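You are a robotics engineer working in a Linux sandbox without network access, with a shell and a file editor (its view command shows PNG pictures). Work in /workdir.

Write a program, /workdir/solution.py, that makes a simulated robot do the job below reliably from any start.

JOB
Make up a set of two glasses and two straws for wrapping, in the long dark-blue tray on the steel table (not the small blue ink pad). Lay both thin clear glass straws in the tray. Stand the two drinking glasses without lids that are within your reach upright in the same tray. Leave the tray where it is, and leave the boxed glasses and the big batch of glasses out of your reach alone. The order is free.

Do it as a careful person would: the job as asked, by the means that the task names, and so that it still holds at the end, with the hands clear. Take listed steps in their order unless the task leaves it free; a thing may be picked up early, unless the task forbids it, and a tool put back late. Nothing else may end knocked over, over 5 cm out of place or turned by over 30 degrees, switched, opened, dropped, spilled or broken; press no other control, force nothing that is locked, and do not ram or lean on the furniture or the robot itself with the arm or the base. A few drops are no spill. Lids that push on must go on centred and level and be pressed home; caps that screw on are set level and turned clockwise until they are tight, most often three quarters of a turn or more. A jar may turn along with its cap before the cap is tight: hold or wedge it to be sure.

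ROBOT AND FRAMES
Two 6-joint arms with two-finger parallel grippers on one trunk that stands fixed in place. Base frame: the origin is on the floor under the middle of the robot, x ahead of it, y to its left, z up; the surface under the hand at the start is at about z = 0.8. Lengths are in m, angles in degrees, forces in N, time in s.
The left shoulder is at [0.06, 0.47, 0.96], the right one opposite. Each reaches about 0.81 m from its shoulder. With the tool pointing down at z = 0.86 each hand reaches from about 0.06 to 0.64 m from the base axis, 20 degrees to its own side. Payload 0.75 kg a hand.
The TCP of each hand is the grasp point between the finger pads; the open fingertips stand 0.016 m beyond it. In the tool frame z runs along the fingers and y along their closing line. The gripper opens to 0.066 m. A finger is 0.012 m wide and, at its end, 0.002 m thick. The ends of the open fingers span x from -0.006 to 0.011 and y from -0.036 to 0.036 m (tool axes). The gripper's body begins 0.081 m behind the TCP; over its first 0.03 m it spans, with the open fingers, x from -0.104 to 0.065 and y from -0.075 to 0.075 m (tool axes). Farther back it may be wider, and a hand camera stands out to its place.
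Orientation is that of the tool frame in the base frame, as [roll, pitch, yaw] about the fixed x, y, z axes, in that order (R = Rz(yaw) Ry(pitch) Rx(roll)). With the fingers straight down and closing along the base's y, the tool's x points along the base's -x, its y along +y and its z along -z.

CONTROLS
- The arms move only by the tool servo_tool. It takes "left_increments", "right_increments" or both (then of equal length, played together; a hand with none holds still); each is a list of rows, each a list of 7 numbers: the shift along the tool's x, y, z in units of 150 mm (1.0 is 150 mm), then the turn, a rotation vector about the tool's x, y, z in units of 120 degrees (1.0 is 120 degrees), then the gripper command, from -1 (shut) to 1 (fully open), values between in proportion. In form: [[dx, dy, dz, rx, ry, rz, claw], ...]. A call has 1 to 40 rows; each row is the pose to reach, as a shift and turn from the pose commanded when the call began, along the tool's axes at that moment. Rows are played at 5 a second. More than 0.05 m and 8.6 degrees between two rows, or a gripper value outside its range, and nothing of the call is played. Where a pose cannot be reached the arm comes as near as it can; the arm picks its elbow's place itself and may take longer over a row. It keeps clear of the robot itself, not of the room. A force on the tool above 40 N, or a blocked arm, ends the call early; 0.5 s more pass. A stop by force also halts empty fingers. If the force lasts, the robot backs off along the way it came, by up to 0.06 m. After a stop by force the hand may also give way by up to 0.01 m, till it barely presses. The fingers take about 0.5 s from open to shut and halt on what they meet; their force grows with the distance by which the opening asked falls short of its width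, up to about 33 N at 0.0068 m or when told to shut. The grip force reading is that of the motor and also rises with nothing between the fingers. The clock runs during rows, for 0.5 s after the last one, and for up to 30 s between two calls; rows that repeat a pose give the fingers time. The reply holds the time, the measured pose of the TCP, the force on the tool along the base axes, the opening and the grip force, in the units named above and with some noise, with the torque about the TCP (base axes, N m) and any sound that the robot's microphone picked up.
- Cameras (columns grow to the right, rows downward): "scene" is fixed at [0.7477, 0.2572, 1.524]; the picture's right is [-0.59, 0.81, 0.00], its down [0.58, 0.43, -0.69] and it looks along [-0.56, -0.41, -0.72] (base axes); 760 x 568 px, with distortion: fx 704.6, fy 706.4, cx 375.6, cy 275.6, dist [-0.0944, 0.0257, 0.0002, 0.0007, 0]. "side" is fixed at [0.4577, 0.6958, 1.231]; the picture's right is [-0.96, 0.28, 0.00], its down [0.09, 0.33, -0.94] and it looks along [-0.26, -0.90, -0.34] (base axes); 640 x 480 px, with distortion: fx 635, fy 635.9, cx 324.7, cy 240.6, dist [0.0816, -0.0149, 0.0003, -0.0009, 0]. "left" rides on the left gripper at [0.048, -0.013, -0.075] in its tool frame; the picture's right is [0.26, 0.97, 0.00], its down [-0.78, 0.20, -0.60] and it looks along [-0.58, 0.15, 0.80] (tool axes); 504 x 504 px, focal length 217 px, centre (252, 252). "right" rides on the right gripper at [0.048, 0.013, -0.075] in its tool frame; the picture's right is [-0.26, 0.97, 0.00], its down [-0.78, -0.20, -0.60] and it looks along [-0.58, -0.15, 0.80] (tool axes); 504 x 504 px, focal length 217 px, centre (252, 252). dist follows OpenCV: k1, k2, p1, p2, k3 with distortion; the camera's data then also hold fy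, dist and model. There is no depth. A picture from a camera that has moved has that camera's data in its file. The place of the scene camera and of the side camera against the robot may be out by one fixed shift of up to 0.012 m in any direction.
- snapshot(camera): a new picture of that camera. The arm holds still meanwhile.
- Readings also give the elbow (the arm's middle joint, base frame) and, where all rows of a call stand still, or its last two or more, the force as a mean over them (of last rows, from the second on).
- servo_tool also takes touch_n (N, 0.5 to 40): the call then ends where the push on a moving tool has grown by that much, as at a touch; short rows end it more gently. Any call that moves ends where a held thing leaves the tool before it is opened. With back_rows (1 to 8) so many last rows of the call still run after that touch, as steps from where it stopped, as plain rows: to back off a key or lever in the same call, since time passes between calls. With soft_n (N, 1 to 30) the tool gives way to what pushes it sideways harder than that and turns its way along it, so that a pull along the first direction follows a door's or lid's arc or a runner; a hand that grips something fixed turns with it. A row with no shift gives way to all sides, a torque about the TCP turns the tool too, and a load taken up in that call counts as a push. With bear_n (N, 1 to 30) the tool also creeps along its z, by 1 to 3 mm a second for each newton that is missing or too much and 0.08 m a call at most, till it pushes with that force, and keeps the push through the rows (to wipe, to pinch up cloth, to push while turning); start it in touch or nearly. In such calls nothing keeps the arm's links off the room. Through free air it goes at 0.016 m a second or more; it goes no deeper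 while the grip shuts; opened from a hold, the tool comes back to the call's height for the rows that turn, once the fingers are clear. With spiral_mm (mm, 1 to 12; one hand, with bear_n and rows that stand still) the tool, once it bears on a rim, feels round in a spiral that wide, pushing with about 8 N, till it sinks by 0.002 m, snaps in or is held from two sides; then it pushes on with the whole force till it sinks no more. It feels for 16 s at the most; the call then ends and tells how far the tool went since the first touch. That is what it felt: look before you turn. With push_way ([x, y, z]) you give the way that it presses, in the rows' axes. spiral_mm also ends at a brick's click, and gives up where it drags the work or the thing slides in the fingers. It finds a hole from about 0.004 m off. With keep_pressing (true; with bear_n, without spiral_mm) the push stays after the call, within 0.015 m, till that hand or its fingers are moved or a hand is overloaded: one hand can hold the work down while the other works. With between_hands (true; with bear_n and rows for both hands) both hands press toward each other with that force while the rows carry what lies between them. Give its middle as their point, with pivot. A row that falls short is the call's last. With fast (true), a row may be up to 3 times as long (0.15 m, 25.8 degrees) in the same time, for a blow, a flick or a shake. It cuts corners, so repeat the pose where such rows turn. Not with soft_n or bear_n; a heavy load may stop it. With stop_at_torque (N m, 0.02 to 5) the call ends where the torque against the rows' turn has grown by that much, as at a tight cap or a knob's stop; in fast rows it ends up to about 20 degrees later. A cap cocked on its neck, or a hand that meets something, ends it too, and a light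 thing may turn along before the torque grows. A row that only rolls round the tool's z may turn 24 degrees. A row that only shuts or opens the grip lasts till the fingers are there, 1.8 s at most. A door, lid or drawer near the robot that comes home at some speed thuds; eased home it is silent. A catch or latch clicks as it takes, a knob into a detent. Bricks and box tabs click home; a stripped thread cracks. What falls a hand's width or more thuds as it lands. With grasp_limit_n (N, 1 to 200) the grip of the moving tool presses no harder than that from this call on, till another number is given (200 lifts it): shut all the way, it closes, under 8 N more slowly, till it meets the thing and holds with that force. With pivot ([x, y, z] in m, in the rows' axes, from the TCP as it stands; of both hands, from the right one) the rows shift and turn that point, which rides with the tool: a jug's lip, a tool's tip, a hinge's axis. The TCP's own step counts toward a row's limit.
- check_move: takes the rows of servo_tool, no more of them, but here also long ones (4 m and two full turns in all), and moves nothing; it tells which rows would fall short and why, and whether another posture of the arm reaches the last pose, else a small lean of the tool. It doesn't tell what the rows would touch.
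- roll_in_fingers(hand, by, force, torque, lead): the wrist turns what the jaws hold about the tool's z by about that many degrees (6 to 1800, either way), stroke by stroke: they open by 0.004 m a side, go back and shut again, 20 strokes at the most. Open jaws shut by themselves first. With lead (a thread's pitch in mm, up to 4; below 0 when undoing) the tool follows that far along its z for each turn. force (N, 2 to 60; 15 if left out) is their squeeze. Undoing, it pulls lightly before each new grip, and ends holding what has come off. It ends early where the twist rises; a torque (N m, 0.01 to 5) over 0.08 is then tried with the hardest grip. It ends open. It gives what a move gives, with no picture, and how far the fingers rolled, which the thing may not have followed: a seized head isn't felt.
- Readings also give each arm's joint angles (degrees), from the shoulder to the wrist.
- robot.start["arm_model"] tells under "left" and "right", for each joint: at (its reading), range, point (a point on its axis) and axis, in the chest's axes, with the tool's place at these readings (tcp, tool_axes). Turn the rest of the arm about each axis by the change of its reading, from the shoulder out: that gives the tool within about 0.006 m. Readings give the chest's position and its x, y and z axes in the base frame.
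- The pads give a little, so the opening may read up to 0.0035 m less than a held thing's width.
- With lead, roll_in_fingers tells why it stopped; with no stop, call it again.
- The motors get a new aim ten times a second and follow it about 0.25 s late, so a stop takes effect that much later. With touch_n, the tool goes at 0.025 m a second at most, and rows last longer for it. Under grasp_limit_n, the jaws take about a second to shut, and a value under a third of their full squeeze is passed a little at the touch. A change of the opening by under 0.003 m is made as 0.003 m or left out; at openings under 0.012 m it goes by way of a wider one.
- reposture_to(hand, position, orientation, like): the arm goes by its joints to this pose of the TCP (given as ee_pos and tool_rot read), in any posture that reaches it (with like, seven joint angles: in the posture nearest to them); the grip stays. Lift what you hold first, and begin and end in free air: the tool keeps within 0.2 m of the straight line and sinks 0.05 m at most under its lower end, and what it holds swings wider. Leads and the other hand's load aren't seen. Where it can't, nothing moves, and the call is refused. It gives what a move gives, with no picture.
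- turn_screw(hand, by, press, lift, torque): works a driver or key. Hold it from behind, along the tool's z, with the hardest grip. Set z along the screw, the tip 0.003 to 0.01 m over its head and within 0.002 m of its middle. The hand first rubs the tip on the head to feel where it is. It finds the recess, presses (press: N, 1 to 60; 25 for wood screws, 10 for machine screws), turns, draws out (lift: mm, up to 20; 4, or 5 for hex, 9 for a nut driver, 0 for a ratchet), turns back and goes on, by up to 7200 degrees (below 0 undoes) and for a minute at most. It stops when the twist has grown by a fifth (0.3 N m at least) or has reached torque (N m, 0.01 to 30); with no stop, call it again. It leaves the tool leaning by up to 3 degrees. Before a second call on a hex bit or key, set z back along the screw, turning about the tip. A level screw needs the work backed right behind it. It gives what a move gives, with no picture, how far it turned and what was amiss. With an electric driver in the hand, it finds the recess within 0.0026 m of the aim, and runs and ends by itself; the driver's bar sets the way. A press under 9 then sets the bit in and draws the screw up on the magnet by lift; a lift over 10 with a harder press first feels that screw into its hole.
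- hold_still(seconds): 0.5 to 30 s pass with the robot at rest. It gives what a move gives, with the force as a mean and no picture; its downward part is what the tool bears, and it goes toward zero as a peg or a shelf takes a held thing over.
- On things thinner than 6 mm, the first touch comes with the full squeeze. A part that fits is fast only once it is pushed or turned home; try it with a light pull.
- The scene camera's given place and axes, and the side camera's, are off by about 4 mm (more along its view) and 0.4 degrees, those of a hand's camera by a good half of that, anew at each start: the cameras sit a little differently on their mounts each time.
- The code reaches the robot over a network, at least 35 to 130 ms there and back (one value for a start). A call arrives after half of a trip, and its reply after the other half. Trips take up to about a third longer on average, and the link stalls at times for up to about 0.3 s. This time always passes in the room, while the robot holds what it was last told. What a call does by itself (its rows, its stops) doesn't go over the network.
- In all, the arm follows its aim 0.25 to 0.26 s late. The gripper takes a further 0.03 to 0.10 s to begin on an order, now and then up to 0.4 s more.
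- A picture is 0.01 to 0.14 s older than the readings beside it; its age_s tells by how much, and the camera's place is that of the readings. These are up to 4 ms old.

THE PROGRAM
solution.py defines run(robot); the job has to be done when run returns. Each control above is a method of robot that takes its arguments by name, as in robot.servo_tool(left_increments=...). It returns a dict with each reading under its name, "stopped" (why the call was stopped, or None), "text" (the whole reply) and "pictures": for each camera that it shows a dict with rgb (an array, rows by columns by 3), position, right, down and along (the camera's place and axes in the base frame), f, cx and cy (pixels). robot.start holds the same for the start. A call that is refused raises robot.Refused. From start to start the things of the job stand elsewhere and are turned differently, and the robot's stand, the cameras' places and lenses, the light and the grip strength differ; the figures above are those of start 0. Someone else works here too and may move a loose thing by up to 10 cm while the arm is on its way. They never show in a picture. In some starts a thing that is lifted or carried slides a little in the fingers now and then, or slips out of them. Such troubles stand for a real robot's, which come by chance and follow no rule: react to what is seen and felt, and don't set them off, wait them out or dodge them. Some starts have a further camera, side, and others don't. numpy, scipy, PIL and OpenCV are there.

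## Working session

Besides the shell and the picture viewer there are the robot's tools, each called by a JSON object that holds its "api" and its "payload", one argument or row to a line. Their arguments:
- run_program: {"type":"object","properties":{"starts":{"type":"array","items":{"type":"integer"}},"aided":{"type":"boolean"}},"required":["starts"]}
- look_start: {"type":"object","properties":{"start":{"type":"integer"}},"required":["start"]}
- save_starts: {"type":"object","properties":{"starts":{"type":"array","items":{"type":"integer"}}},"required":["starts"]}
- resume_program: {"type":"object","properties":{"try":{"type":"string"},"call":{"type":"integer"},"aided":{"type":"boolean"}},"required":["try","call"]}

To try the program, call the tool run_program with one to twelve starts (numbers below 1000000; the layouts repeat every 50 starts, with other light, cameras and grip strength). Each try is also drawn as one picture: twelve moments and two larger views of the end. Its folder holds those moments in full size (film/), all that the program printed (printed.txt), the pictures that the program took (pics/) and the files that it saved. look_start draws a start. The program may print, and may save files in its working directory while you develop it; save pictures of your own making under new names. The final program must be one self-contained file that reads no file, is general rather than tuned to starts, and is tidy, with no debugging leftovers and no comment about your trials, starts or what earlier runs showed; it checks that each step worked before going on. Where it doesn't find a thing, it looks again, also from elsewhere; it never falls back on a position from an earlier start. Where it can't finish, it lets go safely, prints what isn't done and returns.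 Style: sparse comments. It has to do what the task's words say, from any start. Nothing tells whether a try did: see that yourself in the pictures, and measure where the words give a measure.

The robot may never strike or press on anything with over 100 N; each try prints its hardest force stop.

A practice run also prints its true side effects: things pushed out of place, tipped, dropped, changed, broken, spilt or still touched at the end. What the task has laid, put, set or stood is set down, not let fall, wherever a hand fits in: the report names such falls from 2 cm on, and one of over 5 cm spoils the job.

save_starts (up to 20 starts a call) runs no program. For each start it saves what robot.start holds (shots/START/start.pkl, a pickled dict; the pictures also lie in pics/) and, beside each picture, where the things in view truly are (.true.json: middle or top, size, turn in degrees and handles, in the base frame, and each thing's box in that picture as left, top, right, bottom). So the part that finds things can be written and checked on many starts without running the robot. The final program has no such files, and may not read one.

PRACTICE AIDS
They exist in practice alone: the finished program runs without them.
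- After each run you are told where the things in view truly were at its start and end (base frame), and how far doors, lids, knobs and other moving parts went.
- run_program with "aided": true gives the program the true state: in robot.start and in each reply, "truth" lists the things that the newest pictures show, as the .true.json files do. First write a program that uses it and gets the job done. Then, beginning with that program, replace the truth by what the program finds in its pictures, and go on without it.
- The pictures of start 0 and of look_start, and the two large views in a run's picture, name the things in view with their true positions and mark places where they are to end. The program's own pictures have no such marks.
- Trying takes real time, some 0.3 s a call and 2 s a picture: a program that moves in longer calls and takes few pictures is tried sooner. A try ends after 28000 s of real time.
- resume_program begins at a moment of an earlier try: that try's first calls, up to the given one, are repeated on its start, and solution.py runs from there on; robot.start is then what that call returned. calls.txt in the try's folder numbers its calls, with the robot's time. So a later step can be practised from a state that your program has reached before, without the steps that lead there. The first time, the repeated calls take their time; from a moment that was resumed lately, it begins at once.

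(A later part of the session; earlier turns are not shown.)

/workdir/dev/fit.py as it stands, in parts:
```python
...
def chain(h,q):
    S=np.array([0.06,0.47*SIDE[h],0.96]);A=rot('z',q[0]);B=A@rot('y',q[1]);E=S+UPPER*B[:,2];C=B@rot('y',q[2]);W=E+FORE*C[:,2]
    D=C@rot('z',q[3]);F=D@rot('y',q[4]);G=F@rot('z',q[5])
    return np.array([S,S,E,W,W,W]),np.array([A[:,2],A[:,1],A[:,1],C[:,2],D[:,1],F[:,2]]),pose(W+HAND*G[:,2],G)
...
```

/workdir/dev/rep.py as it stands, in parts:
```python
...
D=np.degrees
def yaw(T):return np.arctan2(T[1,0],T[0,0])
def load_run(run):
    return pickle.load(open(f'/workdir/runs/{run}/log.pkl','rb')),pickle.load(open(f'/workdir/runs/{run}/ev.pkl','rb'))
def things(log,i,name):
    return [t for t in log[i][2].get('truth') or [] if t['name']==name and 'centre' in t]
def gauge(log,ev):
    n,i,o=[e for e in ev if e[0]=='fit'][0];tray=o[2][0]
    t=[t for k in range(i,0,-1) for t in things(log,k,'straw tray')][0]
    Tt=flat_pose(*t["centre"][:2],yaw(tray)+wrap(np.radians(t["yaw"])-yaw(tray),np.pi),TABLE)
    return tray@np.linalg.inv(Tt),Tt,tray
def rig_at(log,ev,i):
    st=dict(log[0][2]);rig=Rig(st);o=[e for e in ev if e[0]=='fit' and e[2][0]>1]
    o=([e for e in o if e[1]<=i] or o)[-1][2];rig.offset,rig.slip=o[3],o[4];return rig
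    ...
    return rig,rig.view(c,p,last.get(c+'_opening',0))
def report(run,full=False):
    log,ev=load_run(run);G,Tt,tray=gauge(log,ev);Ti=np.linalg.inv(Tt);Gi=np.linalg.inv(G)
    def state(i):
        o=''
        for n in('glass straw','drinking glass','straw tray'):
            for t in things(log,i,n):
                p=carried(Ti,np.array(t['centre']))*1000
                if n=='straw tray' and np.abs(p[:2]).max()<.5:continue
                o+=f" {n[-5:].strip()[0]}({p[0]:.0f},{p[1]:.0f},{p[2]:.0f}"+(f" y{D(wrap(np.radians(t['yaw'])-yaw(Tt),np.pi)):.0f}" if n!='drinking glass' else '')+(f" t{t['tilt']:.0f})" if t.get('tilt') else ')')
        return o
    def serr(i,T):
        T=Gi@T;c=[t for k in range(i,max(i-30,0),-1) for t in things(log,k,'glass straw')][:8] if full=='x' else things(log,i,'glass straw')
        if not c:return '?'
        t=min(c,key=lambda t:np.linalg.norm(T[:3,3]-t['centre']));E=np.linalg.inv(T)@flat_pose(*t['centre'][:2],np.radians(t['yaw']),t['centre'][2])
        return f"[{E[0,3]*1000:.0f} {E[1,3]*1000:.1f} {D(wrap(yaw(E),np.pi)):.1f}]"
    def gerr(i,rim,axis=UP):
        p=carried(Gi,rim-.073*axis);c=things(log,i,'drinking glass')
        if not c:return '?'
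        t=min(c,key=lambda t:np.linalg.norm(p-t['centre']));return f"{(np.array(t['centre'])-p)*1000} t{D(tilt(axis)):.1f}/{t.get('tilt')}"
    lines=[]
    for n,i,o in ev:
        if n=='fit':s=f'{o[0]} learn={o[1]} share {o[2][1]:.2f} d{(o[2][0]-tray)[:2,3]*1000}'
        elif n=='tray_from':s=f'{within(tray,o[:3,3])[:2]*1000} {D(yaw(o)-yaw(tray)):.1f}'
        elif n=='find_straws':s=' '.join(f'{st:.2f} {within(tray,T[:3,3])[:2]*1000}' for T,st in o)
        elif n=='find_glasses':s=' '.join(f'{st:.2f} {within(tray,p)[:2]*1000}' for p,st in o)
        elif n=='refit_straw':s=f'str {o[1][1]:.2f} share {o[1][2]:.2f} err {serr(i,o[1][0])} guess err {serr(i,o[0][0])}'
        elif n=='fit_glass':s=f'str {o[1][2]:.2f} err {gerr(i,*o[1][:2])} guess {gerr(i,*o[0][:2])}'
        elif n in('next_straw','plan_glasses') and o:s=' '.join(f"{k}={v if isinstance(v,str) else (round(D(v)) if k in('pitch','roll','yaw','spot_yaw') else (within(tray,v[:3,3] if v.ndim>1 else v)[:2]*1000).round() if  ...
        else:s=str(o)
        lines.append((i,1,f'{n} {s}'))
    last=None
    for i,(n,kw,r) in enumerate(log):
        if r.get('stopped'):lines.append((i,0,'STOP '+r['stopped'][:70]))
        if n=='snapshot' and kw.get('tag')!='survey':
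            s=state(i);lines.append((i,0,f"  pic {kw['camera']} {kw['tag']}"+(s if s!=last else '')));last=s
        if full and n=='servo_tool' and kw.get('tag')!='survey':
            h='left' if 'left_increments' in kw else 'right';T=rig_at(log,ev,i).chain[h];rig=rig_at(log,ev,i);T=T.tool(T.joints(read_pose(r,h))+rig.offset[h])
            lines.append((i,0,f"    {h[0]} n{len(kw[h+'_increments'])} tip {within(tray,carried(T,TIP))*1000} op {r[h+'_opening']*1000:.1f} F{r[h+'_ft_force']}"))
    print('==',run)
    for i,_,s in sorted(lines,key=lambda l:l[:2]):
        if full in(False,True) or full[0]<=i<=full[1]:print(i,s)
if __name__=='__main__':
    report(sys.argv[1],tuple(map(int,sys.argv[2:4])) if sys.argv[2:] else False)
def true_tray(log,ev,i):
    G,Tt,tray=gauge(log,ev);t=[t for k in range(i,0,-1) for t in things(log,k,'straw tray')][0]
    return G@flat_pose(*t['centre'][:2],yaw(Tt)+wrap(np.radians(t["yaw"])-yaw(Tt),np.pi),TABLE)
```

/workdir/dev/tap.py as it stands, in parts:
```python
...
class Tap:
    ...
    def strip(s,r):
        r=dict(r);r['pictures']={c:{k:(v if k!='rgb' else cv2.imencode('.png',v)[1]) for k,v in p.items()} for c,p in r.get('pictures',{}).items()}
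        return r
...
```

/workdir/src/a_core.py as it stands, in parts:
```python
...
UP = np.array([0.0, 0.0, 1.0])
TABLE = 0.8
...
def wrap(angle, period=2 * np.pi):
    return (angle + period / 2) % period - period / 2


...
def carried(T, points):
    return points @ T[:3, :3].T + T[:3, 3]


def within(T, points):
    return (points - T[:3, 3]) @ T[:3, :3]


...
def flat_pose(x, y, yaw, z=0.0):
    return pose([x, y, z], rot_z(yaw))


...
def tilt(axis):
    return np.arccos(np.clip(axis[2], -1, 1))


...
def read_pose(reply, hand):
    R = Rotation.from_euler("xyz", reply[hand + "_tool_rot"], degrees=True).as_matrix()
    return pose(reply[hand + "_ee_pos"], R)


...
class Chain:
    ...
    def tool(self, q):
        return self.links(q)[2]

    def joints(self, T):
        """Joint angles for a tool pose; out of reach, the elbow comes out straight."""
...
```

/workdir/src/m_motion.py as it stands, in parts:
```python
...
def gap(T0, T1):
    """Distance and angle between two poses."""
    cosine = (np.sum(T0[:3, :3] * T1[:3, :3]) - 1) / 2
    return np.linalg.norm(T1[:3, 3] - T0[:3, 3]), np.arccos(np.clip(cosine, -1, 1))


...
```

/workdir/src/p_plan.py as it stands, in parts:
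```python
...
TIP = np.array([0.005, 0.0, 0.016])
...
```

{"api": "run_program", "payload": {
  "starts": [0,2,3,4,5,7,8,9],
  "aided": true
}}

```text
start 0: the program ran to its end; ended at 749 s after 374 calls; force stops 0; side effects: none; picture: runs/012_start0/film.png
truly, at the start (base frame, m): glass straw middle [0.25, -0.02, 0.804], turned -90.0 degrees; straw tray top [0.433, -0.114, 0.803], turned -91.0 degrees; glass straw middle [0.402, 0.038, 0.804], turned -4.0 degrees; drinking glass middle [0.375, 0.14, 0.874], turned -5.0 degrees; drinking glass middle [0.3, -0.177, 0.874], turned -82.0 degrees; ink pad middle [0.39, 0.28, 0.808], turned -90.0 degrees; kitchen scale tare button middle [0.514, 0.255, 0.819], slid to -0.0 (shut 0.0, open 0.002); straw tray middle [0.433, -0.114, 0.811], turned -91.0 degrees; sponge middle [0.33, -0.33, 0.816]; spray bottle trigger middle [0.487, -0.384, 1.025], turned to -0.0 degrees (shut 0.0, open 20.0); rubber stamp middle [0.4, 0.41, 0.837], turned -85.0 degrees; spray bottle middle [0.5, -0.35, 0.935], turned 70.0 degrees; kitchen scale middle [0.6, 0.31, 0.809], turned -90.0 degrees
truly, at the end (base frame, m): glass straw middle [0.391, -0.107, 0.808], turned -93.0 degrees; glass straw middle [0.483, -0.11, 0.808], turned -93.0 degrees; drinking glass middle [0.438, -0.153, 0.878], turned -38.0 degrees; drinking glass middle [0.442, -0.056, 0.878], turned -60.0 degrees; spray bottle trigger middle [0.487, -0.384, 1.025], turned to -0.0 degrees (shut 0.0, open 20.0); sponge middle [0.33, -0.33, 0.816]; spray bottle middle [0.5, -0.35, 0.935], turned 70.0 degrees; ink pad middle [0.39, 0.28, 0.808], turned -90.0 degrees; kitchen scale tare button middle [0.514, 0.255, 0.819], slid to -0.0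 (shut 0.0, open 0.002)
truly, parts that move: kitchen scale tare button slides from 0 (shut) to 2 (open) mm: -0 at the start, -0 to -0 on the way, -0 at the end; spray bottle trigger turns from 0 (shut) to 20 (open) degrees: -0 at the start, -0 to -0 on the way, -0 at the end; long sample box flap turns from 0 (shut) to 190 (open) degrees: 150.1 at the start, 150.1 to 150.1 on the way, 150.1 at the end; desk lamp switch slides from 0 (shut) to 2 (open) mm: -0 at the start, -0 to -0 on the way, -0 at the end; short sample box flap turns from 0 (shut) to 190 (open) degrees: 112 at the start, 112 to 112 on the way, 112 at the end
Looking afresh: the right hand does not hold what it should.

start 2: the program ran to its end; ended at 283 s after 161 calls; force stops 0; side effects: straw was pushed out of place; picture: runs/012_start2/film.png
truly, at the start (base frame, m): glass straw middle [0.245, 0.079, 0.804], turned -107.0 degrees; straw tray top [0.436, 0.094, 0.803], turned -82.0 degrees; glass straw middle [0.34, 0.132, 0.804], turned 91.0 degrees; drinking glass middle [0.454, 0.273, 0.874], turned 90.0 degrees; drinking glass middle [0.455, -0.1, 0.874], turned 112.0 degrees; spray bottle trigger middle [0.487, -0.285, 1.025], turned to -0.0 degrees (shut 0.0, open 20.0); sponge middle [0.33, -0.23, 0.816]; spray bottle middle [0.5, -0.25, 0.935], turned 70.0 degrees; straw tray middle [0.436, 0.094, 0.811], turned -82.0 degrees; ink pad middle [0.39, 0.38, 0.808], turned -90.0 degrees; kitchen scale tare button middle [0.514, 0.355, 0.819], slid to -0.0 (shut 0.0, open 0.002); long sample box flap middle [0.712, -0.125, 0.998], turned to 150.1 degrees (shut 0.0, open 190.0); rubber stamp middle [0.4, 0.51, 0.837], turned -85.0 degrees; reject tray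 middle [0.655, -0.095, 0.815], turned -90.0 degrees; kitchen scale middle [0.6, 0.41, 0.809], turned -90.0 degrees
truly, at the end (base frame, m): glass straw middle [0.483, 0.1, 0.808], turned -82.0 degrees; drinking glass middle [0.433, 0.132, 0.878], turned 67.0 degrees; drinking glass middle [0.446, 0.038, 0.878], turned 141.0 degrees; glass straw middle [0.394, 0.087, 0.808], turned 98.0 degrees; spray bottle trigger middle [0.487, -0.285, 1.025], turned to -0.0 degrees (shut 0.0, open 20.0); ink pad middle [0.39, 0.38, 0.808], turned -90.0 degrees; rubber stamp middle [0.4, 0.51, 0.837], turned -85.0 degrees; sponge middle [0.33, -0.23, 0.816]; spray bottle middle [0.5, -0.25, 0.935], turned 70.0 degrees; kitchen scale tare button middle [0.514, 0.355, 0.819], slid to -0.0 (shut 0.0, open 0.002); black plastic lid middle [0.599, 0.562, 0.882], turned 54.0 degrees
truly, parts that move: spray bottle trigger turns from 0 (shut) to 20 (open) degrees: -0 at the start, -0 to -0 on the way, -0 at the end; kitchen scale tare button slides from 0 (shut) to 2 (open) mm: -0 at the start, -0 to -0 on the way, -0 at the end; long sample box flap turns from 0 (shut) to 190 (open) degrees: 150.1 at the start, 150.1 to 150.1 on the way, 150.1 at the end

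start 3: the program ran to its end; ended at 297 s after 155 calls; force stops 0; side effects: none; picture: runs/012_start3/film.png
truly, at the start (base frame, m): glass straw middle [0.256, 0.195, 0.804], turned 94.0 degrees; straw tray top [0.461, 0.075, 0.803], turned 107.0 degrees; glass straw middle [0.327, 0.065, 0.804], turned 87.0 degrees; drinking glass middle [0.32, 0.26, 0.874], turned -90.0 degrees; drinking glass middle [0.245, -0.083, 0.874], turned 0.0 degrees; ink pad middle [0.39, 0.38, 0.808], turned -90.0 degrees; straw tray middle [0.461, 0.075, 0.811], turned 107.0 degrees; sponge middle [0.33, -0.23, 0.816]; kitchen scale tare button middle [0.514, 0.355, 0.819], slid to -0.0 (shut 0.0, open 0.002); spray bottle middle [0.5, -0.25, 0.935], turned 70.0 degrees; spray bottle trigger middle [0.487, -0.285, 1.025], turned to -0.0 degrees (shut 0.0, open 20.0); rubber stamp middle [0.4, 0.51, 0.837], turned -85.0 degrees; kitchen scale middle [0.6, 0.41, 0.809], turned -90.0 degrees; reject tray middle [0.655, -0.095, 0.815], turned -90.0 degrees; long sample box flap middle [0.712, -0.125, 0.998], turned to 150.1 degrees (shut 0.0, open 190.0); black plastic lid middle [0.599, 0.562, 0.882], turned 54.0 degrees
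truly, at the end (base frame, m): glass straw middle [0.506, 0.089, 0.808], turned 108.0 degrees; straw tray top [0.462, 0.074, 0.803], turned 107.0 degrees; glass straw middle [0.418, 0.065, 0.808], turned 108.0 degrees; drinking glass middle [0.448, 0.125, 0.878], turned -94.0 degrees; drinking glass middle [0.476, 0.038, 0.878], turned 10.0 degrees; spray bottle trigger middle [0.487, -0.285, 1.025], turned to -0.0 degrees (shut 0.0, open 20.0); ink pad middle [0.39, 0.38, 0.808], turned -90.0 degrees; sponge middle [0.33, -0.23, 0.816]; spray bottle middle [0.5, -0.25, 0.935], turned 70.0 degrees; kitchen scale tare button middle [0.514, 0.355, 0.819], slid to -0.0 (shut 0.0, open 0.002)
truly, parts that move: kitchen scale tare button slides from 0 (shut) to 2 (open) mm: -0 at the start, -0 to -0 on the way, -0 at the end; spray bottle trigger turns from 0 (shut) to 20 (open) degrees: -0 at the start, -0 to -0 on the way, -0 at the end; long sample box flap turns from 0 (shut) to 190 (open) degrees: 150.1 at the start, 150.1 to 150.1 on the way, 150.1 at the end; short sample box flap turns from 0 (shut) to 190 (open) degrees: 112 at the start, 112 to 112 on the way, 112 at the end

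start 4: the program ran to its end; ended at 433 s after 237 calls; force stops 0; side effects: straw was pushed out of place; picture: runs/012_start4/film.png
truly, at the start (base frame, m): glass straw middle [0.242, 0.032, 0.804], turned -84.0 degrees; straw tray top [0.468, 0.009, 0.803], turned 89.0 degrees; glass straw middle [0.324, 0.027, 0.804], turned 88.0 degrees; drinking glass middle [0.4, 0.209, 0.874], turned -170.0 degrees; drinking glass middle [0.34, -0.131, 0.874], turned 90.0 degrees; sponge middle [0.33, -0.28, 0.816]; straw tray middle [0.468, 0.009, 0.811], turned 89.0 degrees; spray bottle middle [0.5, -0.3, 0.935], turned 70.0 degrees; spray bottle trigger middle [0.487, -0.334, 1.025], turned to -0.0 degrees (shut 0.0, open 20.0); ink pad middle [0.39, 0.33, 0.808], turned -90.0 degrees; kitchen scale tare button middle [0.514, 0.305, 0.819], slid to -0.0 (shut 0.0, open 0.002); reject tray middle [0.655, -0.145, 0.815], turned -90.0 degrees; long sample box flap middle [0.712, -0.175, 0.998], turned to 150.1 degrees (shut 0.0, open 190.0); rubber stamp middle [0.4, 0.46, 0.837], turned -85.0 degrees; kitchen scale middle [0.6, 0.36, 0.809], turned -90.0 degrees
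truly, at the end (base frame, m): glass straw middle [0.512, 0.004, 0.808], turned -93.0 degrees; straw tray top [0.464, 0.01, 0.803], turned 87.0 degrees; drinking glass middle [0.466, 0.051, 0.878], turned 165.0 degrees; drinking glass middle [0.464, -0.045, 0.878], turned 135.0 degrees; glass straw middle [0.419, 0.014, 0.808], turned 88.0 degrees; spray bottle trigger middle [0.487, -0.334, 1.025], turned to -0.0 degrees (shut 0.0, open 20.0); rubber stamp middle [0.4, 0.46, 0.837], turned -85.0 degrees; sponge middle [0.33, -0.28, 0.816]; ink pad middle [0.39, 0.33, 0.808], turned -90.0 degrees; packing slip middle [0.31, 0.6, 0.8], its own corners [[0.277, 0.655, 0.8], [0.269, 0.55, 0.8], [0.343, 0.545, 0.8], [0.351, 0.65, 0.8]], 100% lying open; spray bottle middle [0.5, -0.3, 0.935], turned 70.0 degrees; kitchen scale tare button middle [0.514, 0.305, 0.819], slid to -0.0 (shut 0.0, open 0.002); black plastic lid middle [0.598, 0.512, 0.882], turned 54.0 degrees
truly, parts that move: spray bottle trigger turns from 0 (shut) to 20 (open) degrees: -0 at the start, -0 to -0 on the way, -0 at the end; kitchen scale tare button slides from 0 (shut) to 2 (open) mm: -0 at the start, -0 to -0 on the way, -0 at the end; long sample box flap turns from 0 (shut) to 190 (open) degrees: 150.1 at the start, 150.1 to 150.1 on the way, 150.1 at the end; short sample box flap turns from 0 (shut) to 190 (open) degrees: 112 at the start, 112 to 112 on the way, 112 at the end
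Looking afresh: the right arm was stopped: stopped in row 10 (right hand): the held thing left the tool; the commanded pose is now the measured one.

start 5: the program ran to its end; ended at 288 s after 159 calls; force stops 0; side effects: none; picture: runs/012_start5/film.png
truly, at the start (base frame, m): glass straw middle [0.278, 0.082, 0.804], turned -93.0 degrees; straw tray top [0.48, 0.028, 0.803], turned -99.0 degrees; glass straw middle [0.374, 0.095, 0.804], turned -86.0 degrees; drinking glass middle [0.288, 0.264, 0.874], turned 117.0 degrees; drinking glass middle [0.246, -0.097, 0.874], turned -43.0 degrees; sponge middle [0.33, -0.23, 0.816]; spray bottle trigger middle [0.487, -0.285, 1.025], turned to -0.0 degrees (shut 0.0, open 20.0); straw tray middle [0.48, 0.028, 0.811], turned -99.0 degrees; spray bottle middle [0.5, -0.25, 0.935], turned 70.0 degrees; ink pad middle [0.39, 0.38, 0.808], turned -90.0 degrees; long sample box flap middle [0.712, -0.125, 0.998], turned to 150.1 degrees (shut 0.0, open 190.0); reject tray middle [0.655, -0.095, 0.815], turned -90.0 degrees
truly, at the end (base frame, m): glass straw middle [0.525, 0.026, 0.808], turned -100.0 degrees; straw tray top [0.481, 0.028, 0.803], turned -100.0 degrees; glass straw middle [0.435, 0.03, 0.808], turned -100.0 degrees; drinking glass middle [0.489, 0.066, 0.878], turned 98.0 degrees; drinking glass middle [0.475, -0.019, 0.878], turned -41.0 degrees; spray bottle trigger middle [0.487, -0.285, 1.025], turned to -0.0 degrees (shut 0.0, open 20.0); ink pad middle [0.39, 0.38, 0.808], turned -90.0 degrees; sponge middle [0.33, -0.23, 0.816]; spray bottle middle [0.5, -0.25, 0.935], turned 70.0 degrees
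truly, parts that move: spray bottle trigger turns from 0 (shut) to 20 (open) degrees: -0 at the start, -0 to -0 on the way, -0 at the end; long sample box flap turns from 0 (shut) to 190 (open) degrees: 150.1 at the start, 150.1 to 150.1 on the way, 150.1 at the end; kitchen scale tare button slides from 0 (shut) to 2 (open) mm: -0 at the start, -0 to -0 on the way, -0 at the end; short sample box flap turns from 0 (shut) to 190 (open) degrees: 112 at the start, 112 to 112 on the way, 112 at the end; desk lamp switch slides from 0 (shut) to 2 (open) mm: -0 at the start, -0 to -0 on the way, -0 at the end

start 7: the program ran to its end; ended at 292 s after 155 calls; force stops 0; side effects: straw was pushed out of place; picture: runs/012_start7/film.png
truly, at the start (base frame, m): glass straw middle [0.234, -0.072, 0.804], turned -94.0 degrees; straw tray top [0.485, 0.005, 0.803], turned 90.0 degrees; glass straw middle [0.343, -0.013, 0.804], turned 66.0 degrees; drinking glass middle [0.353, 0.158, 0.874], turned -20.0 degrees; drinking glass middle [0.37, -0.195, 0.874], turned -174.0 degrees; ink pad middle [0.39, 0.28, 0.808], turned -90.0 degrees; straw tray middle [0.485, 0.005, 0.811], turned 90.0 degrees; kitchen scale tare button middle [0.514, 0.255, 0.819], slid to -0.0 (shut 0.0, open 0.002); sponge middle [0.33, -0.33, 0.816]; rubber stamp middle [0.4, 0.41, 0.837], turned -85.0 degrees; spray bottle middle [0.5, -0.35, 0.935], turned 70.0 degrees; kitchen scale middle [0.6, 0.31, 0.809], turned -90.0 degrees
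truly, at the end (base frame, m): glass straw middle [0.535, 0.005, 0.808], turned -90.0 degrees; straw tray top [0.487, 0.005, 0.803], turned 89.0 degrees; drinking glass middle [0.489, 0.061, 0.878], turned -35.0 degrees; drinking glass middle [0.487, -0.048, 0.878], turned -156.0 degrees; glass straw middle [0.441, 0.007, 0.808], turned 88.0 degrees; spray bottle trigger middle [0.487, -0.384, 1.025], turned to -0.0 degrees (shut 0.0, open 20.0); sponge middle [0.33, -0.33, 0.816]; rubber stamp middle [0.4, 0.41, 0.837], turned -85.0 degrees; packing slip middle [0.31, 0.55, 0.8], its own corners [[0.277, 0.605, 0.8], [0.269, 0.5, 0.8], [0.343, 0.495, 0.8], [0.351, 0.6, 0.8]], 100% lying open; spray bottle middle [0.5, -0.35, 0.935], turned 70.0 degrees; ink pad middle [0.39, 0.28, 0.808], turned -90.0 degrees; kitchen scale tare button middle [0.514, 0.255, 0.819], slid to -0.0 (shut 0.0, open 0.002)
truly, parts that move: kitchen scale tare button slides from 0 (shut) to 2 (open) mm: -0 at the start, -0 to -0 on the way, -0 at the end; spray bottle trigger turns from 0 (shut) to 20 (open) degrees: -0 at the start, -0 to -0 on the way, -0 at the end; long sample box flap turns from 0 (shut) to 190 (open) degrees: 150.1 at the start, 150.1 to 150.1 on the way, 150.1 at the end; short sample box flap turns from 0 (shut) to 190 (open) degrees: 112 at the start, 112 to 112 on the way, 112 at the end; desk lamp switch slides from 0 (shut) to 2 (open) mm: -0 at the start, -0 to -0 on the way, -0 at the end

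start 8: the program ran to its end; ended at 450 s after 240 calls; force stops 0; side effects: straw was pushed out of place; picture: runs/012_start8/film.png
truly, at the start (base frame, m): glass straw middle [0.242, -0.04, 0.804], turned 88.0 degrees; straw tray top [0.441, 0.016, 0.803], turned -90.0 degrees; glass straw middle [0.31, -0.02, 0.804], turned -90.0 degrees; drinking glass middle [0.302, 0.134, 0.874], turned 176.0 degrees; drinking glass middle [0.243, -0.207, 0.874], turned -42.0 degrees; sponge middle [0.33, -0.33, 0.816]; straw tray middle [0.441, 0.016, 0.811], turned -90.0 degrees; ink pad middle [0.39, 0.28, 0.808], turned -90.0 degrees; spray bottle trigger middle [0.487, -0.385, 1.025], turned to -0.0 degrees (shut 0.0, open 20.0); spray bottle middle [0.5, -0.35, 0.935], turned 70.0 degrees; kitchen scale tare button middle [0.514, 0.255, 0.819], slid to -0.0 (shut 0.0, open 0.002); rubber stamp middle [0.4, 0.41, 0.837], turned -85.0 degrees; long sample box flap middle [0.712, -0.225, 0.998], turned to 150.1 degrees (shut 0.0, open 190.0); reject tray middle [0.655, -0.195, 0.815], turned -90.0 degrees; kitchen scale middle [0.6, 0.31, 0.809], turned -90.0 degrees
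truly, at the end (base frame, m): glass straw middle [0.521, -0.011, 0.808], turned 72.0 degrees; straw tray top [0.483, 0.009, 0.803], turned -109.0 degrees; drinking glass middle [0.494, 0.049, 0.878], turned 142.0 degrees; drinking glass middle [0.463, -0.038, 0.878], turned -37.0 degrees; glass straw middle [0.436, 0.022, 0.808], turned -108.0 degrees; spray bottle trigger middle [0.487, -0.385, 1.025], turned to -0.0 degrees (shut 0.0, open 20.0); sponge middle [0.33, -0.33, 0.816]; rubber stamp middle [0.4, 0.41, 0.837], turned -85.0 degrees; packing slip middle [0.31, 0.55, 0.8], its own corners [[0.277, 0.605, 0.8], [0.27, 0.5, 0.8], [0.343, 0.495, 0.8], [0.351, 0.6, 0.8]], 100% lying open; spray bottle middle [0.5, -0.35, 0.935], turned 70.0 degrees; ink pad middle [0.39, 0.28, 0.808], turned -90.0 degrees; black plastic lid middle [0.598, 0.462, 0.882], turned 54.0 degrees; kitchen scale tare button middle [0.514, 0.255, 0.819], slid to -0.0 (shut 0.0, open 0.002); black plastic lid middle [0.599, 0.462, 0.849], turned -133.0 degrees
truly, parts that move: spray bottle trigger turns from 0 (shut) to 20 (open) degrees: -0 at the start, -0 to -0 on the way, -0 at the end; kitchen scale tare button slides from 0 (shut) to 2 (open) mm: -0 at the start, -0 to -0 on the way, -0 at the end; long sample box flap turns from 0 (shut) to 190 (open) degrees: 150.1 at the start, 150.1 to 150.1 on the way, 150.1 at the end; desk lamp switch slides from 0 (shut) to 2 (open) mm: -0 at the start, -0 to -0 on the way, -0 at the end; short sample box flap turns from 0 (shut) to 190 (open) degrees: 112 at the start, 112 to 112 on the way, 112 at the end
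Looking afresh: a straw does not lie in the tray as it should.

start 9: the program ran to its end; ended at 292 s after 155 calls; force stops 0; side effects: none; picture: runs/012_start9/film.png
truly, at the start (base frame, m): glass straw middle [0.242, 0.08, 0.804], turned 91.0 degrees; straw tray top [0.49, 0.038, 0.803], turned 82.0 degrees; glass straw middle [0.341, -0.04, 0.804], turned 59.0 degrees; drinking glass middle [0.353, 0.201, 0.874], turned 151.0 degrees; drinking glass middle [0.26, -0.19, 0.874], turned -4.0 degrees; sponge middle [0.33, -0.28, 0.816]; spray bottle trigger middle [0.487, -0.335, 1.025], turned to -0.0 degrees (shut 0.0, open 20.0); straw tray middle [0.49, 0.038, 0.811], turned 82.0 degrees; spray bottle middle [0.5, -0.3, 0.935], turned 70.0 degrees; ink pad middle [0.39, 0.33, 0.808], turned -90.0 degrees; long sample box flap middle [0.712, -0.175, 0.998], turned to 150.1 degrees (shut 0.0, open 190.0); reject tray middle [0.655, -0.145, 0.815], turned -90.0 degrees; kitchen scale tare button middle [0.514, 0.305, 0.819], slid to -0.0 (shut 0.0, open 0.002)
truly, at the end (base frame, m): glass straw middle [0.444, 0.045, 0.808], turned 82.0 degrees; glass straw middle [0.535, 0.03, 0.808], turned 81.0 degrees; drinking glass middle [0.494, 0.078, 0.878], turned 132.0 degrees; drinking glass middle [0.478, -0.013, 0.878], turned 8.0 degrees; spray bottle trigger middle [0.487, -0.335, 1.025], turned to -0.0 degrees (shut 0.0, open 20.0); sponge middle [0.33, -0.28, 0.816]; ink pad middle [0.39, 0.33, 0.808], turned -90.0 degrees; spray bottle middle [0.5, -0.3, 0.935], turned 70.0 degrees
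truly, parts that move: spray bottle trigger turns from 0 (shut) to 20 (open) degrees: -0 at the start, -0 to -0 on the way, -0 at the end; long sample box flap turns from 0 (shut) to 190 (open) degrees: 150.1 at the start, 150.1 to 150.1 on the way, 150.1 at the end; kitchen scale tare button slides from 0 (shut) to 2 (open) mm: -0 at the start, -0 to -0 on the way, -0 at the end; short sample box flap turns from 0 (shut) to 190 (open) degrees: 112 at the start, 112 to 112 on the way, 112 at the end; desk lamp switch slides from 0 (shut) to 2 (open) mm: -0 at the start, -0 to -0 on the way, -0 at the end
```

```bash
cd /workdir/dev && python - <<'EOF'
s=open('rep.py').read()
a=s.index("def report(");b=s.index("def true_tray")
s=s[:a]+'''def report(run,full=False):
    log,ev=load_run(run);G,Tt,tray=gauge(log,ev);Ti=np.linalg.inv(Tt);Gi=np.linalg.inv(G)
    def state(i):
        o=[]
        for n in('glass straw','drinking glass','straw tray'):
            for t in things(log,i,n):
                p=carried(Ti,np.array(t['centre']))*1000
                if n=='straw tray' and np.abs(p[:2]).max()<2:continue
                o.append(f"{n[-5:].strip()[0]}({p[0]:.0f},{p[1]:.0f},{p[2]:.0f}"+(f" y{D(wrap(np.radians(t['yaw'])-yaw(Tt),np.pi)):.0f}" if n!='drinking glass' else '')+(f" t{t['tilt']:.0f})" if t.get('tilt') else ')'))
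        return o
    def serr(i,T):
        T=Gi@T;c=things(log,i,'glass straw')
        if not c:return '?'
        t=min(c,key=lambda t:np.linalg.norm(T[:3,3]-t['centre']));E=np.linalg.inv(T)@flat_pose(*t['centre'][:2],np.radians(t['yaw']),t['centre'][2])
        return f"[{E[0,3]*1000:.0f} {E[1,3]*1000:.0f} {D(wrap(yaw(E),np.pi)):.1f}]"
    def gerr(i,rim,axis=UP):
        p=carried(Gi,rim-.073*axis);c=things(log,i,'drinking glass')
        if not c:return '?'
        t=min(c,key=lambda t:np.linalg.norm(p-t['centre']));return f"{((np.array(t['centre'])-p)*1000).round().astype(int)} t{D(tilt(axis)):.1f}/{t.get('tilt')}"
    mm=lambda v:(within(tray,v[:3,3] if v.ndim>1 else v)[:2]*1000).round().astype(int)
    lines=[]
    for n,i,o in ev:
        if n=='fit':
            if not(o[1] or o[2][1]<.4):continue
            s=f'{o[0]} learn={o[1]} share {o[2][1]:.2f} d{mm(o[2][0])}'
        elif n=='tray_from':s=f'{mm(o)} {D(yaw(o)-yaw(tray)):.1f}'
        elif n in('straws_at','straws_in_tray','find_glasses','leaning_straw'):s=' '.join(f'{st:.2f} {mm(T)}' for T,st in o)
        elif n=='refit_straw':
            if o[2]=='survey':continue
            s=f'{o[2]} str {o[1][1]:.2f} share {o[1][2]:.2f} err {serr(i,o[1][0])} guess err {serr(i,o[0][0])}'
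        elif n=='fit_glass':s=f'str {o[1][2]:.2f} err {gerr(i,*o[1][:2])} guess {gerr(i,*o[0][:2])}'
        elif n in('next_straw','next_glass','make_room') and o:s=' '.join(f"{k}={v if isinstance(v,str) else (round(D(v)) if k in('pitch','roll','yaw','spot_yaw') else mm(v) if np.ndim(v) else round(v,3))}" for k,v in o.items() if k!='way')
        elif n=='survey':s=' '.join(f's{mm(T)}z{(T[2,3]-.8)*1000:.0f}' for T in o[0])+' '+' '.join(f'g{mm(r)}t{D(tilt(a)):.0f}' for r,a in o[1])+f' laid {o[2]} standing {o[3]}'
        else:s=str(o)
        lines.append((i,1,f'{n} {s}'))
    last=[]
    for i,(n,kw,r) in enumerate(log):
        if r.get('stopped'):lines.append((i,0,'STOP '+r['stopped'][:70]))
        s=state(i);new=' '.join(x for x in s if x not in last);last=list(dict.fromkeys(s+([] if len(s)>4 else last)))[:6]
        if full and n=='servo_tool' and(kw.get('tag')!='survey' or new):
            h='left' if 'left_increments' in kw else 'right';rig=rig_at(log,ev,i);C=rig.chain[h];T=C.tool(C.joints(read_pose(r,h))+rig.offset[h])
            lines.append((i,0,f"    {kw['tag'][:10]} {h[0]} n{len(kw[h+'_increments'])} tip {(within(tray,carried(T,TIP))*1000).round().astype(int)} op {r[h+'_opening']*1000:.1f} F{np.linalg.norm(r[h+'_ft_force']):.0f} {new}"))
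        elif n=='snapshot' and kw.get('tag')!='survey' and new:lines.append((i,0,f"  pic {kw['camera']} {new}"))
    print('==',run)
    for i,_,s in sorted(lines,key=lambda l:l[:2]):
        if full in(False,True) or full[0]<=i<=full[1]:print(i,s)
'''+s[b:]+'''if __name__=='__main__':
    report(sys.argv[1],tuple(map(int,sys.argv[2:4])) if sys.argv[2:] else False)
'''
open('rep.py','w').write(s)
EOF
python rep.py 012_start7 0 125; cat ../runs/012_start7/printed.txt | tail -5
```

```text
== 012_start7
40 fit 18 learn=False share 0.39 d[0 0]
40 fit 18 learn=True share 0.76 d[-9  2]
40 find_glasses 0.44 [146 131] 0.42 [-206  121]
40 fit_glass str 0.71 err [-1  7  1] t0.3/0 guess [-1  7 -2] t0.0/0
40 fit_glass str 0.64 err [ 5  6 -2] t0.2/0 guess [ 6  6 -2] t0.0/0
40 straws_in_tray -0.00 [-41 -52] 0.00 [-33 -48]
40 straws_at 0.46 [-84 253] 0.44 [-21 141]
40 survey s[-84 253]z4 s[-21 141]z4 g[146 131]t0 g[-206  120]t0 laid 0 standing 0
40 next_straw cost=3.564 arm=left straw=[-84 253] along=-0.05 pitch=10 roll=-12 aperture=0.032 lane=-1 facing=-1
41     approach l n21 tip [-34 251  25] op 32.1 F5 
42 refit_straw confirm_straw str 0.47 share 0.77 err [8 -1 1.0] guess err [7 -2 0.4]
43     pick_straw l n2 tip [-36 248  25] op 32.1 F19 
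44     pick_straw l n5 tip [-36 249   9] op 32.1 F7 
45     pick_straw l n6 tip [-37 248   4] op 30.7 F17 
46     pick_straw l n6 tip [-37 243   1] op 6.9 F10 s(-78,244,4 y-4 t1)
47     pick_straw l n6 tip [-36 249  35] op 6.9 F9 s(-76,250,38 y-4 t2)
48     lay_straw l n23 tip [ 41 -15  39] op 6.9 F28 s(3,-15,41 y0 t17)
49   pic left s(3,-15,40 y0 t17)
50   pic scene s(3,-16,40 y0 t17)
50 tray_from [-8  0] -1.5
50 refit_straw held_along str 0.35 share 0.71 err [-8 2 1.3] guess err [-11 2 1.3]
51     lay_straw l n9 tip [ 38 -44  31] op 6.9 F29 s(1,-45,32 y0 t32)
52     lay_straw l n5 tip [ 38 -45  13] op 6.9 F11 s(1,-45,14 y0 t32)
53     lay_straw l n2 tip [ 35 -45  14] op 6.9 F29 s(-2,-45,16 y0 t32)
54     lay_straw l n2 tip [ 39 -44  13] op 6.9 F12 s(2,-44,14 y0 t32)
55     lay_straw l n2 tip [ 35 -48  19] op 6.9 F4 s(-2,-48,21 y0 t33)
56     lay_straw l n6 tip [ 38 -47   7] op 6.9 F5 s(1,-48,8 y0 t32)
57     lay_straw l n4 tip [ 37 -47   8] op 12.2 F2 s(0,-48,8 y0 t30)
58     lay_straw l n5 tip [ 37 -48  15] op 13.9 F9 s(0,-49,8 y0 t31)
59     lay_straw l n10 tip [ 40 -14  62] op 13.9 F30 s(0,-49,8 y0 t32)
61 straws_in_tray 0.33 [ -7 -47] 0.00 [  6 -47]
61 next_straw cost=7.164 arm=right straw=[-21 141] along=-0.03 pitch=30 roll=-22 aperture=0.032 lane=1 facing=1
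62     approach l n19 tip [412 247 285] op 13.9 F12 
63     approach r n19 tip [-47 154  26] op 32.1 F7 
64 refit_straw confirm_straw str 0.50 share 0.77 err [-12 0 -1.1] guess err [2 2 1.0]
65     pick_straw r n5 tip [-34 149  27] op 32.1 F15 
66     pick_straw r n5 tip [-34 148  12] op 32.1 F5 
67     pick_straw r n6 tip [-31 147   9] op 31.2 F21 
68     pick_straw r n6 tip [-29 152   4] op 6.6 F16 s(-16,146,4 y-24 t21)
69     pick_straw r n6 tip [-35 148  35] op 6.6 F11 s(-22,143,35 y-25 t21)
70     lay_straw r n14 tip [-38  15  42] op 6.6 F27 s(-21,13,40 y-3 t49)
72 fit 1 learn=False share 0.23 d[-10   1]
72 tray_from [-8  1] -1.7
72 refit_straw held_along str 0.34 share 0.55 err [6 -2 0.7] guess err [-14 -3 -1.6]
73     lay_straw r n10 tip [-18  45  35] op 6.6 F32 s(-0,44,34 y-2 t65)
74     lay_straw r n5 tip [-18  46  15] op 6.6 F5 s(-1,45,14 y-3 t65)
75     lay_straw r n2 tip [-16  45  16] op 6.6 F12 s(1,44,15 y-3 t65)
76     lay_straw r n5 tip [-15  46   8] op 6.6 F7 s(2,45,8 y-2 t65)
77     lay_straw r n4 tip [-14  46   9] op 12.2 F8 s(1,-50,8 y0 t34) s(3,44,8 y-2 t60) t(1,-3,11 y-1)
78     lay_straw r n5 tip [-16  45  19] op 13.6 F36 s(0,-50,8 y0 t34) s(2,44,8 y-2 t60) t(0,-2,11 y-1)
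79     lay_straw r n10 tip [-37  16  61] op 13.6 F32 
81 straws_in_tray 0.34 [-5 45] 0.30 [-10 -46]
81 next_glass cost=3.923 arm=left glass=[146 131] spot=[44 -2] pitch=25 yaw=-47 spot_yaw=-59
82     approach r n19 tip [-432  258  283] op 13.6 F13 
83     approach l n13 tip [121 152 164] op 29.8 F7 
84 fit_glass str 0.56 err [-2  6  0] t0.7/0 guess [-1  7  0] t0.0/0
85     pick_glass l n2 tip [123 152 161] op 29.8 F11 
86     pick_glass l n2 tip [123 152 162] op 29.8 F7 
87     pick_glass l n7 tip [121 151 127] op 29.8 F8 
88     pick_glass l n6 tip [121 151 127] op 4.3 F8 g(152,131,74)
89     pick_glass l n7 tip [124 152 154] op 4.3 F11 g(156,133,101 t1)
90 fit_glass str 0.29 err [-2  5  1] t0.3/1 guess [0 6 0] t0.5/1
91     move_glass l n2 tip [122 154 160] op 4.3 F10 g(153,134,107 t1)
92     move_glass l n12 tip [ 23  24 164] op 4.3 F25 g(52,-1,111 t1)
93 fit_glass str 0.44 err [ 0  9 -1] t0.2/1 guess [-1  8  1] t0.1/1
93 tray_from [-7  0] -1.8
94     move_glass l n2 tip [ 27  22 160] op 4.3 F22 g(56,-3,107 t1)
95     move_glass l n2 tip [ 27  23 162] op 4.3 F28 g(56,-3,109)
96     move_glass l n6 tip [ 28  23 142] op 4.3 F6 g(57,-3,89)
97 fit_glass str 0.46 err [0 9 0] t0.2/0 guess [0 9 0] t0.3/0
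97 tray_from [-7  0] -1.8
98     move_glass l n6 tip [ 27  23 131] op 4.3 F7 g(55,-3,78 t1)
99     move_glass l n4 tip [ 26  23 131] op 26.5 F4 g(56,-4,78)
100     move_glass l n8 tip [ 25  23 176] op 26.5 F9 
101 fit_glass str 0.56 err [ 0  9 -1] t0.5/0 guess [2 9 0] t0.0/0
101 next_glass cost=3.96 arm=right glass=[-206  120] spot=[-64   1] pitch=25 yaw=42 spot_yaw=59
102     approach l n16 tip [413 248 284] op 26.5 F10 
103     approach r n12 tip [-179  136  163] op 29.5 F9 
104 fit_glass str 0.52 err [ 6  6 -2] t0.6/0 guess [5 6 0] t0.0/0
105     pick_glass r n2 tip [-178  138  163] op 29.5 F17 
106     pick_glass r n7 tip [-178  140  127] op 29.5 F8 
107     pick_glass r n2 tip [-179  139  126] op 29.5 F7 
108     pick_glass r n6 tip [-179  139  126] op 4.8 F6 g(-201,115,75 t2)
109     pick_glass r n7 tip [-180  139  157] op 4.6 F11 g(-202,116,106 t2)
110 fit_glass str 0.37 err [ 6  5 -2] t2.6/2 guess [7 4 2] t0.6/2
111     move_glass r n12 tip [-43  26 160] op 4.6 F28 g(-55,0,107 t1)
112 fit_glass str 0.40 err [ 3  7 -2] t0.6/1 guess [ 3  7 -3] t0.5/1
112 tray_from [-9  0] -1.9
113     move_glass r n6 tip [-44  25 140] op 4.6 F7 g(-56,-1,88 t1)
114 fit_glass str 0.40 err [ 3  8 -2] t0.5/1 guess [ 3  8 -2] t0.4/1
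114 tray_from [-9  0] -1.8
115     move_glass r n6 tip [-41  25 130] op 4.5 F16 g(-53,-2,78)
116     move_glass r n4 tip [-42  25 125] op 26.5 F8 
117     move_glass r n8 tip [-44  24 168] op 26.5 F10 
118 fit_glass str 0.55 err [ 3  7 -2] t0.3/0 guess [ 4 10  0] t0.0/0
```

View /workdir/runs/012_start7/film.png

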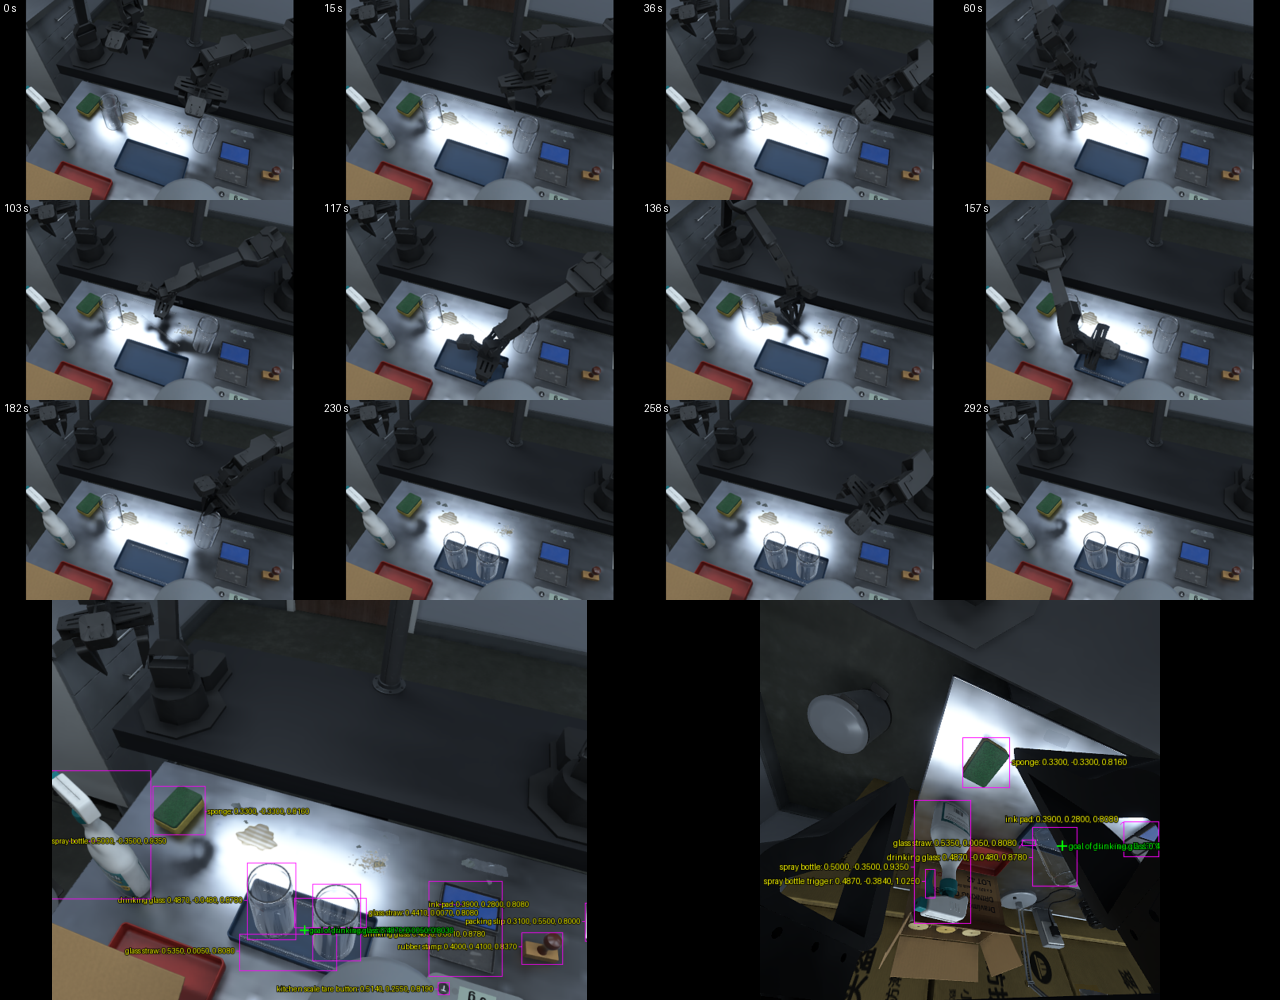

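```bash
cd /workdir/dev && sed -i "s/n,i,o=\[e for e in ev if e\[0\]=='fit'\]\[0\]/n,i,o=[e for e in ev if e[0]=='fit' and e[2][1]][0]/" rep.py && cat > summ.py <<'EOF'
from rep import *
def final(log,name):
    for i in range(len(log)-1,0,-1):
        t=things(log,i,name)
        if len(t)==(1 if 'tray' in name else 2):return t
def summary(run):
    log,ev=load_run(run);G,Tt,tray=gauge(log,ev);t=final(log,'straw tray')[0];E=flat_pose(*t['centre'][:2],np.radians(t['yaw']),TABLE)
    mm=lambda t:'(%.0f,%.1f,%.0f'%tuple(within(E,np.array(t['centre']))*1000)
    o=f"{run} calls {len(log)} tray {gap(E,Tt)[0]*1000:.0f}mm {D(wrap(yaw(E)-yaw(Tt),np.pi)):.0f}d S "+' '.join(mm(s)+f" y{wrap(s['yaw']-t['yaw'],180):.0f} t{s['tilt']:.0f})" for s in final(log,'glass straw'))+' G '+' '.join(mm(s)+f" t{s['tilt']:.0f})" for s in final(log,'drinking glass'))
    o+=' grips '+' '.join(f"{r[('left' if 'left_increments' in kw else 'right')+'_opening']*1000:.1f}" for n,kw,r in log if kw.get('grasp_limit_n')==15)
    o+=' '+str([(p['along'],round(D(p['pitch'])),round(D(p['roll']))) for n,i,p in ev if n=='next_straw' and p])
    print(o)
    for n,i,x in ev:
        if n=='trouble':print('     trouble',i,x[:110])
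if __name__=='__main__':
    for a in sys.argv[1:]:
        for f in sorted(glob.glob(f'/workdir/runs/{a}*')):summary(os.path.basename(f))
EOF
python summ.py 012 011
```

```text
012_start0 calls 375 tray 9mm -2d S (-1,-51.1,8 y0 t89) (-3,40.9,8 y0 t20) G (42,-1.8,78 t0) (-55,-2.9,78 t0) grips 6.7 6.7 12.2 [(-0.05, 0, 22), (-0.05, 0, -12), (-0.05, 0, 0), (-0.05, 0, -12), (-0.05, 0, -12)]
     trouble 260 the right hand does not hold what it should
012_start2 calls 162 tray 2mm 0d S (0,45.4,8 y0 t33) (1,-44.5,8 y0 t30) G (-38,0.3,78 t0) (57,0.1,78 t0) grips 6.7 6.8 [(-0.05, 0, -12), (-0.05, 0, 12)]
012_start3 calls 156 tray 1mm 0d S (1,-46.5,8 y1 t30) (4,44.7,8 y1 t30) G (53,-1.5,78 t0) (-39,-2.9,78 t0) grips 6.9 6.9 [(-0.05, 0, 0), (-0.05, 30, 0)]
012_start4 calls 238 tray 4mm -2d S (-3,-48.2,8 y0 t23) (2,45.1,8 y1 t30) G (41,0.1,78 t0) (-55,-2.9,78 t0) grips 6.7 6.7 6.7 [(-0.05, 10, -12), (-0.05, 30, 0), (-0.05, 30, 0), (-0.05, 30, 0)]
     trouble 95 the right arm was stopped: stopped in row 10 (right hand): the held thing left the tool; the commanded pose is
012_start5 calls 160 tray 1mm -1d S (-6,43.7,8 y0 t60) (6,-45.6,8 y0 t27) G (-39,1.3,78 t0) (47,2.3,78 t0) grips 6.7 6.7 [(-0.05, 30, 0), (-0.03, 10, 0)]
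012_start7 calls 156 tray 2mm -1d S (1,-48.0,8 y1 t34) (1,46.0,8 y-1 t60) G (56,-1.0,78 t0) (-53,-0.9,78 t0) grips 6.9 6.6 [(-0.05, 10, -12), (-0.03, 30, -22)]
012_start8 calls 241 tray 43mm -19d S (7,42.4,8 y1 t60) (3,-48.7,8 y1 t1) G (-41,-2.6,78 t0) (51,-3.6,78 t0) grips 6.9 6.9 6.9 [(-0.05, 0, -12), (-0.03, 20, 12), (-0.05, 20, -12), (-0.05, 20, -12)]
     trouble 60 a straw does not lie in the tray as it should
012_start9 calls 156 tray 0mm 0d S (1,46.5,8 y0 t1) (-2,-45.7,8 y-1 t31) G (40,1.6,78 t0) (-52,4.8,78 t0) grips 7.0 6.7 [(-0.05, 20, 0), (-0.05, 30, 22)]
011_start1 calls 167 tray 1mm 0d S (-10,-40.0,8 y3 t77) (3,44.0,8 y1 t31) G (-38,2.0,78 t0) (51,1.0,78 t0) grips 6.8 6.8 [(-0.05, 10, 0), (-0.03, 10, 0)]
     trouble 166 the tray was not found
011_start20 calls 172 tray 2mm 1d S (6,45.7,8 y-1 t33) (13,-43.0,8 y0 t30) G (-56,-0.5,78 t0) (56,-0.8,78 t0) grips 6.6 7.0 6.3 [(-0.05, 10, 0), (-0.05, 10, 0), (0, 20, -12)]
     trouble 48 the right arm was stopped: stopped in row 8 (right hand): the held thing left the tool; the commanded pose is 
011_start22 calls 162 tray 1mm 0d S (1,43.0,8 y0 t32) (-8,-47.0,8 y0 t30) G (-40,-1.0,78 t0) (53,-3.0,78 t0) grips 6.7 6.7 [(-0.05, 10, 0), (-0.05, 10, 12)]
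     trouble 161 the tray was not found
011_start6 calls 158 tray 4mm 1d S (9,-45.6,8 y0 t30) (-0,44.9,8 y1 t32) G (-55,-2.5,78 t0) (44,3.8,78 t0) grips 6.5 7.0 [(-0.03, 0, 0), (-0.03, 0, 0)]
     trouble 157 the tray was not found
```

```bash
cd /workdir && printf 'def run(robot):\n    pass\n' > solution.py && sed -n '46,50p;60,64p;80,84p' runs/012_start7/calls.txt | cut -c1-150
```

```text
46 103.5 s servo_tool
47 105.2 s servo_tool
48 110.4 s servo_tool
49 110.5 s snapshot
50 110.6 s snapshot
60 125.9 s snapshot
61 126.0 s snapshot
62 131.2 s servo_tool
63 135.6 s servo_tool
64 135.6 s snapshot
80 161.6 s snapshot
81 161.7 s snapshot
82 168.9 s servo_tool
83 172.1 s servo_tool
84 172.2 s snapshot
```

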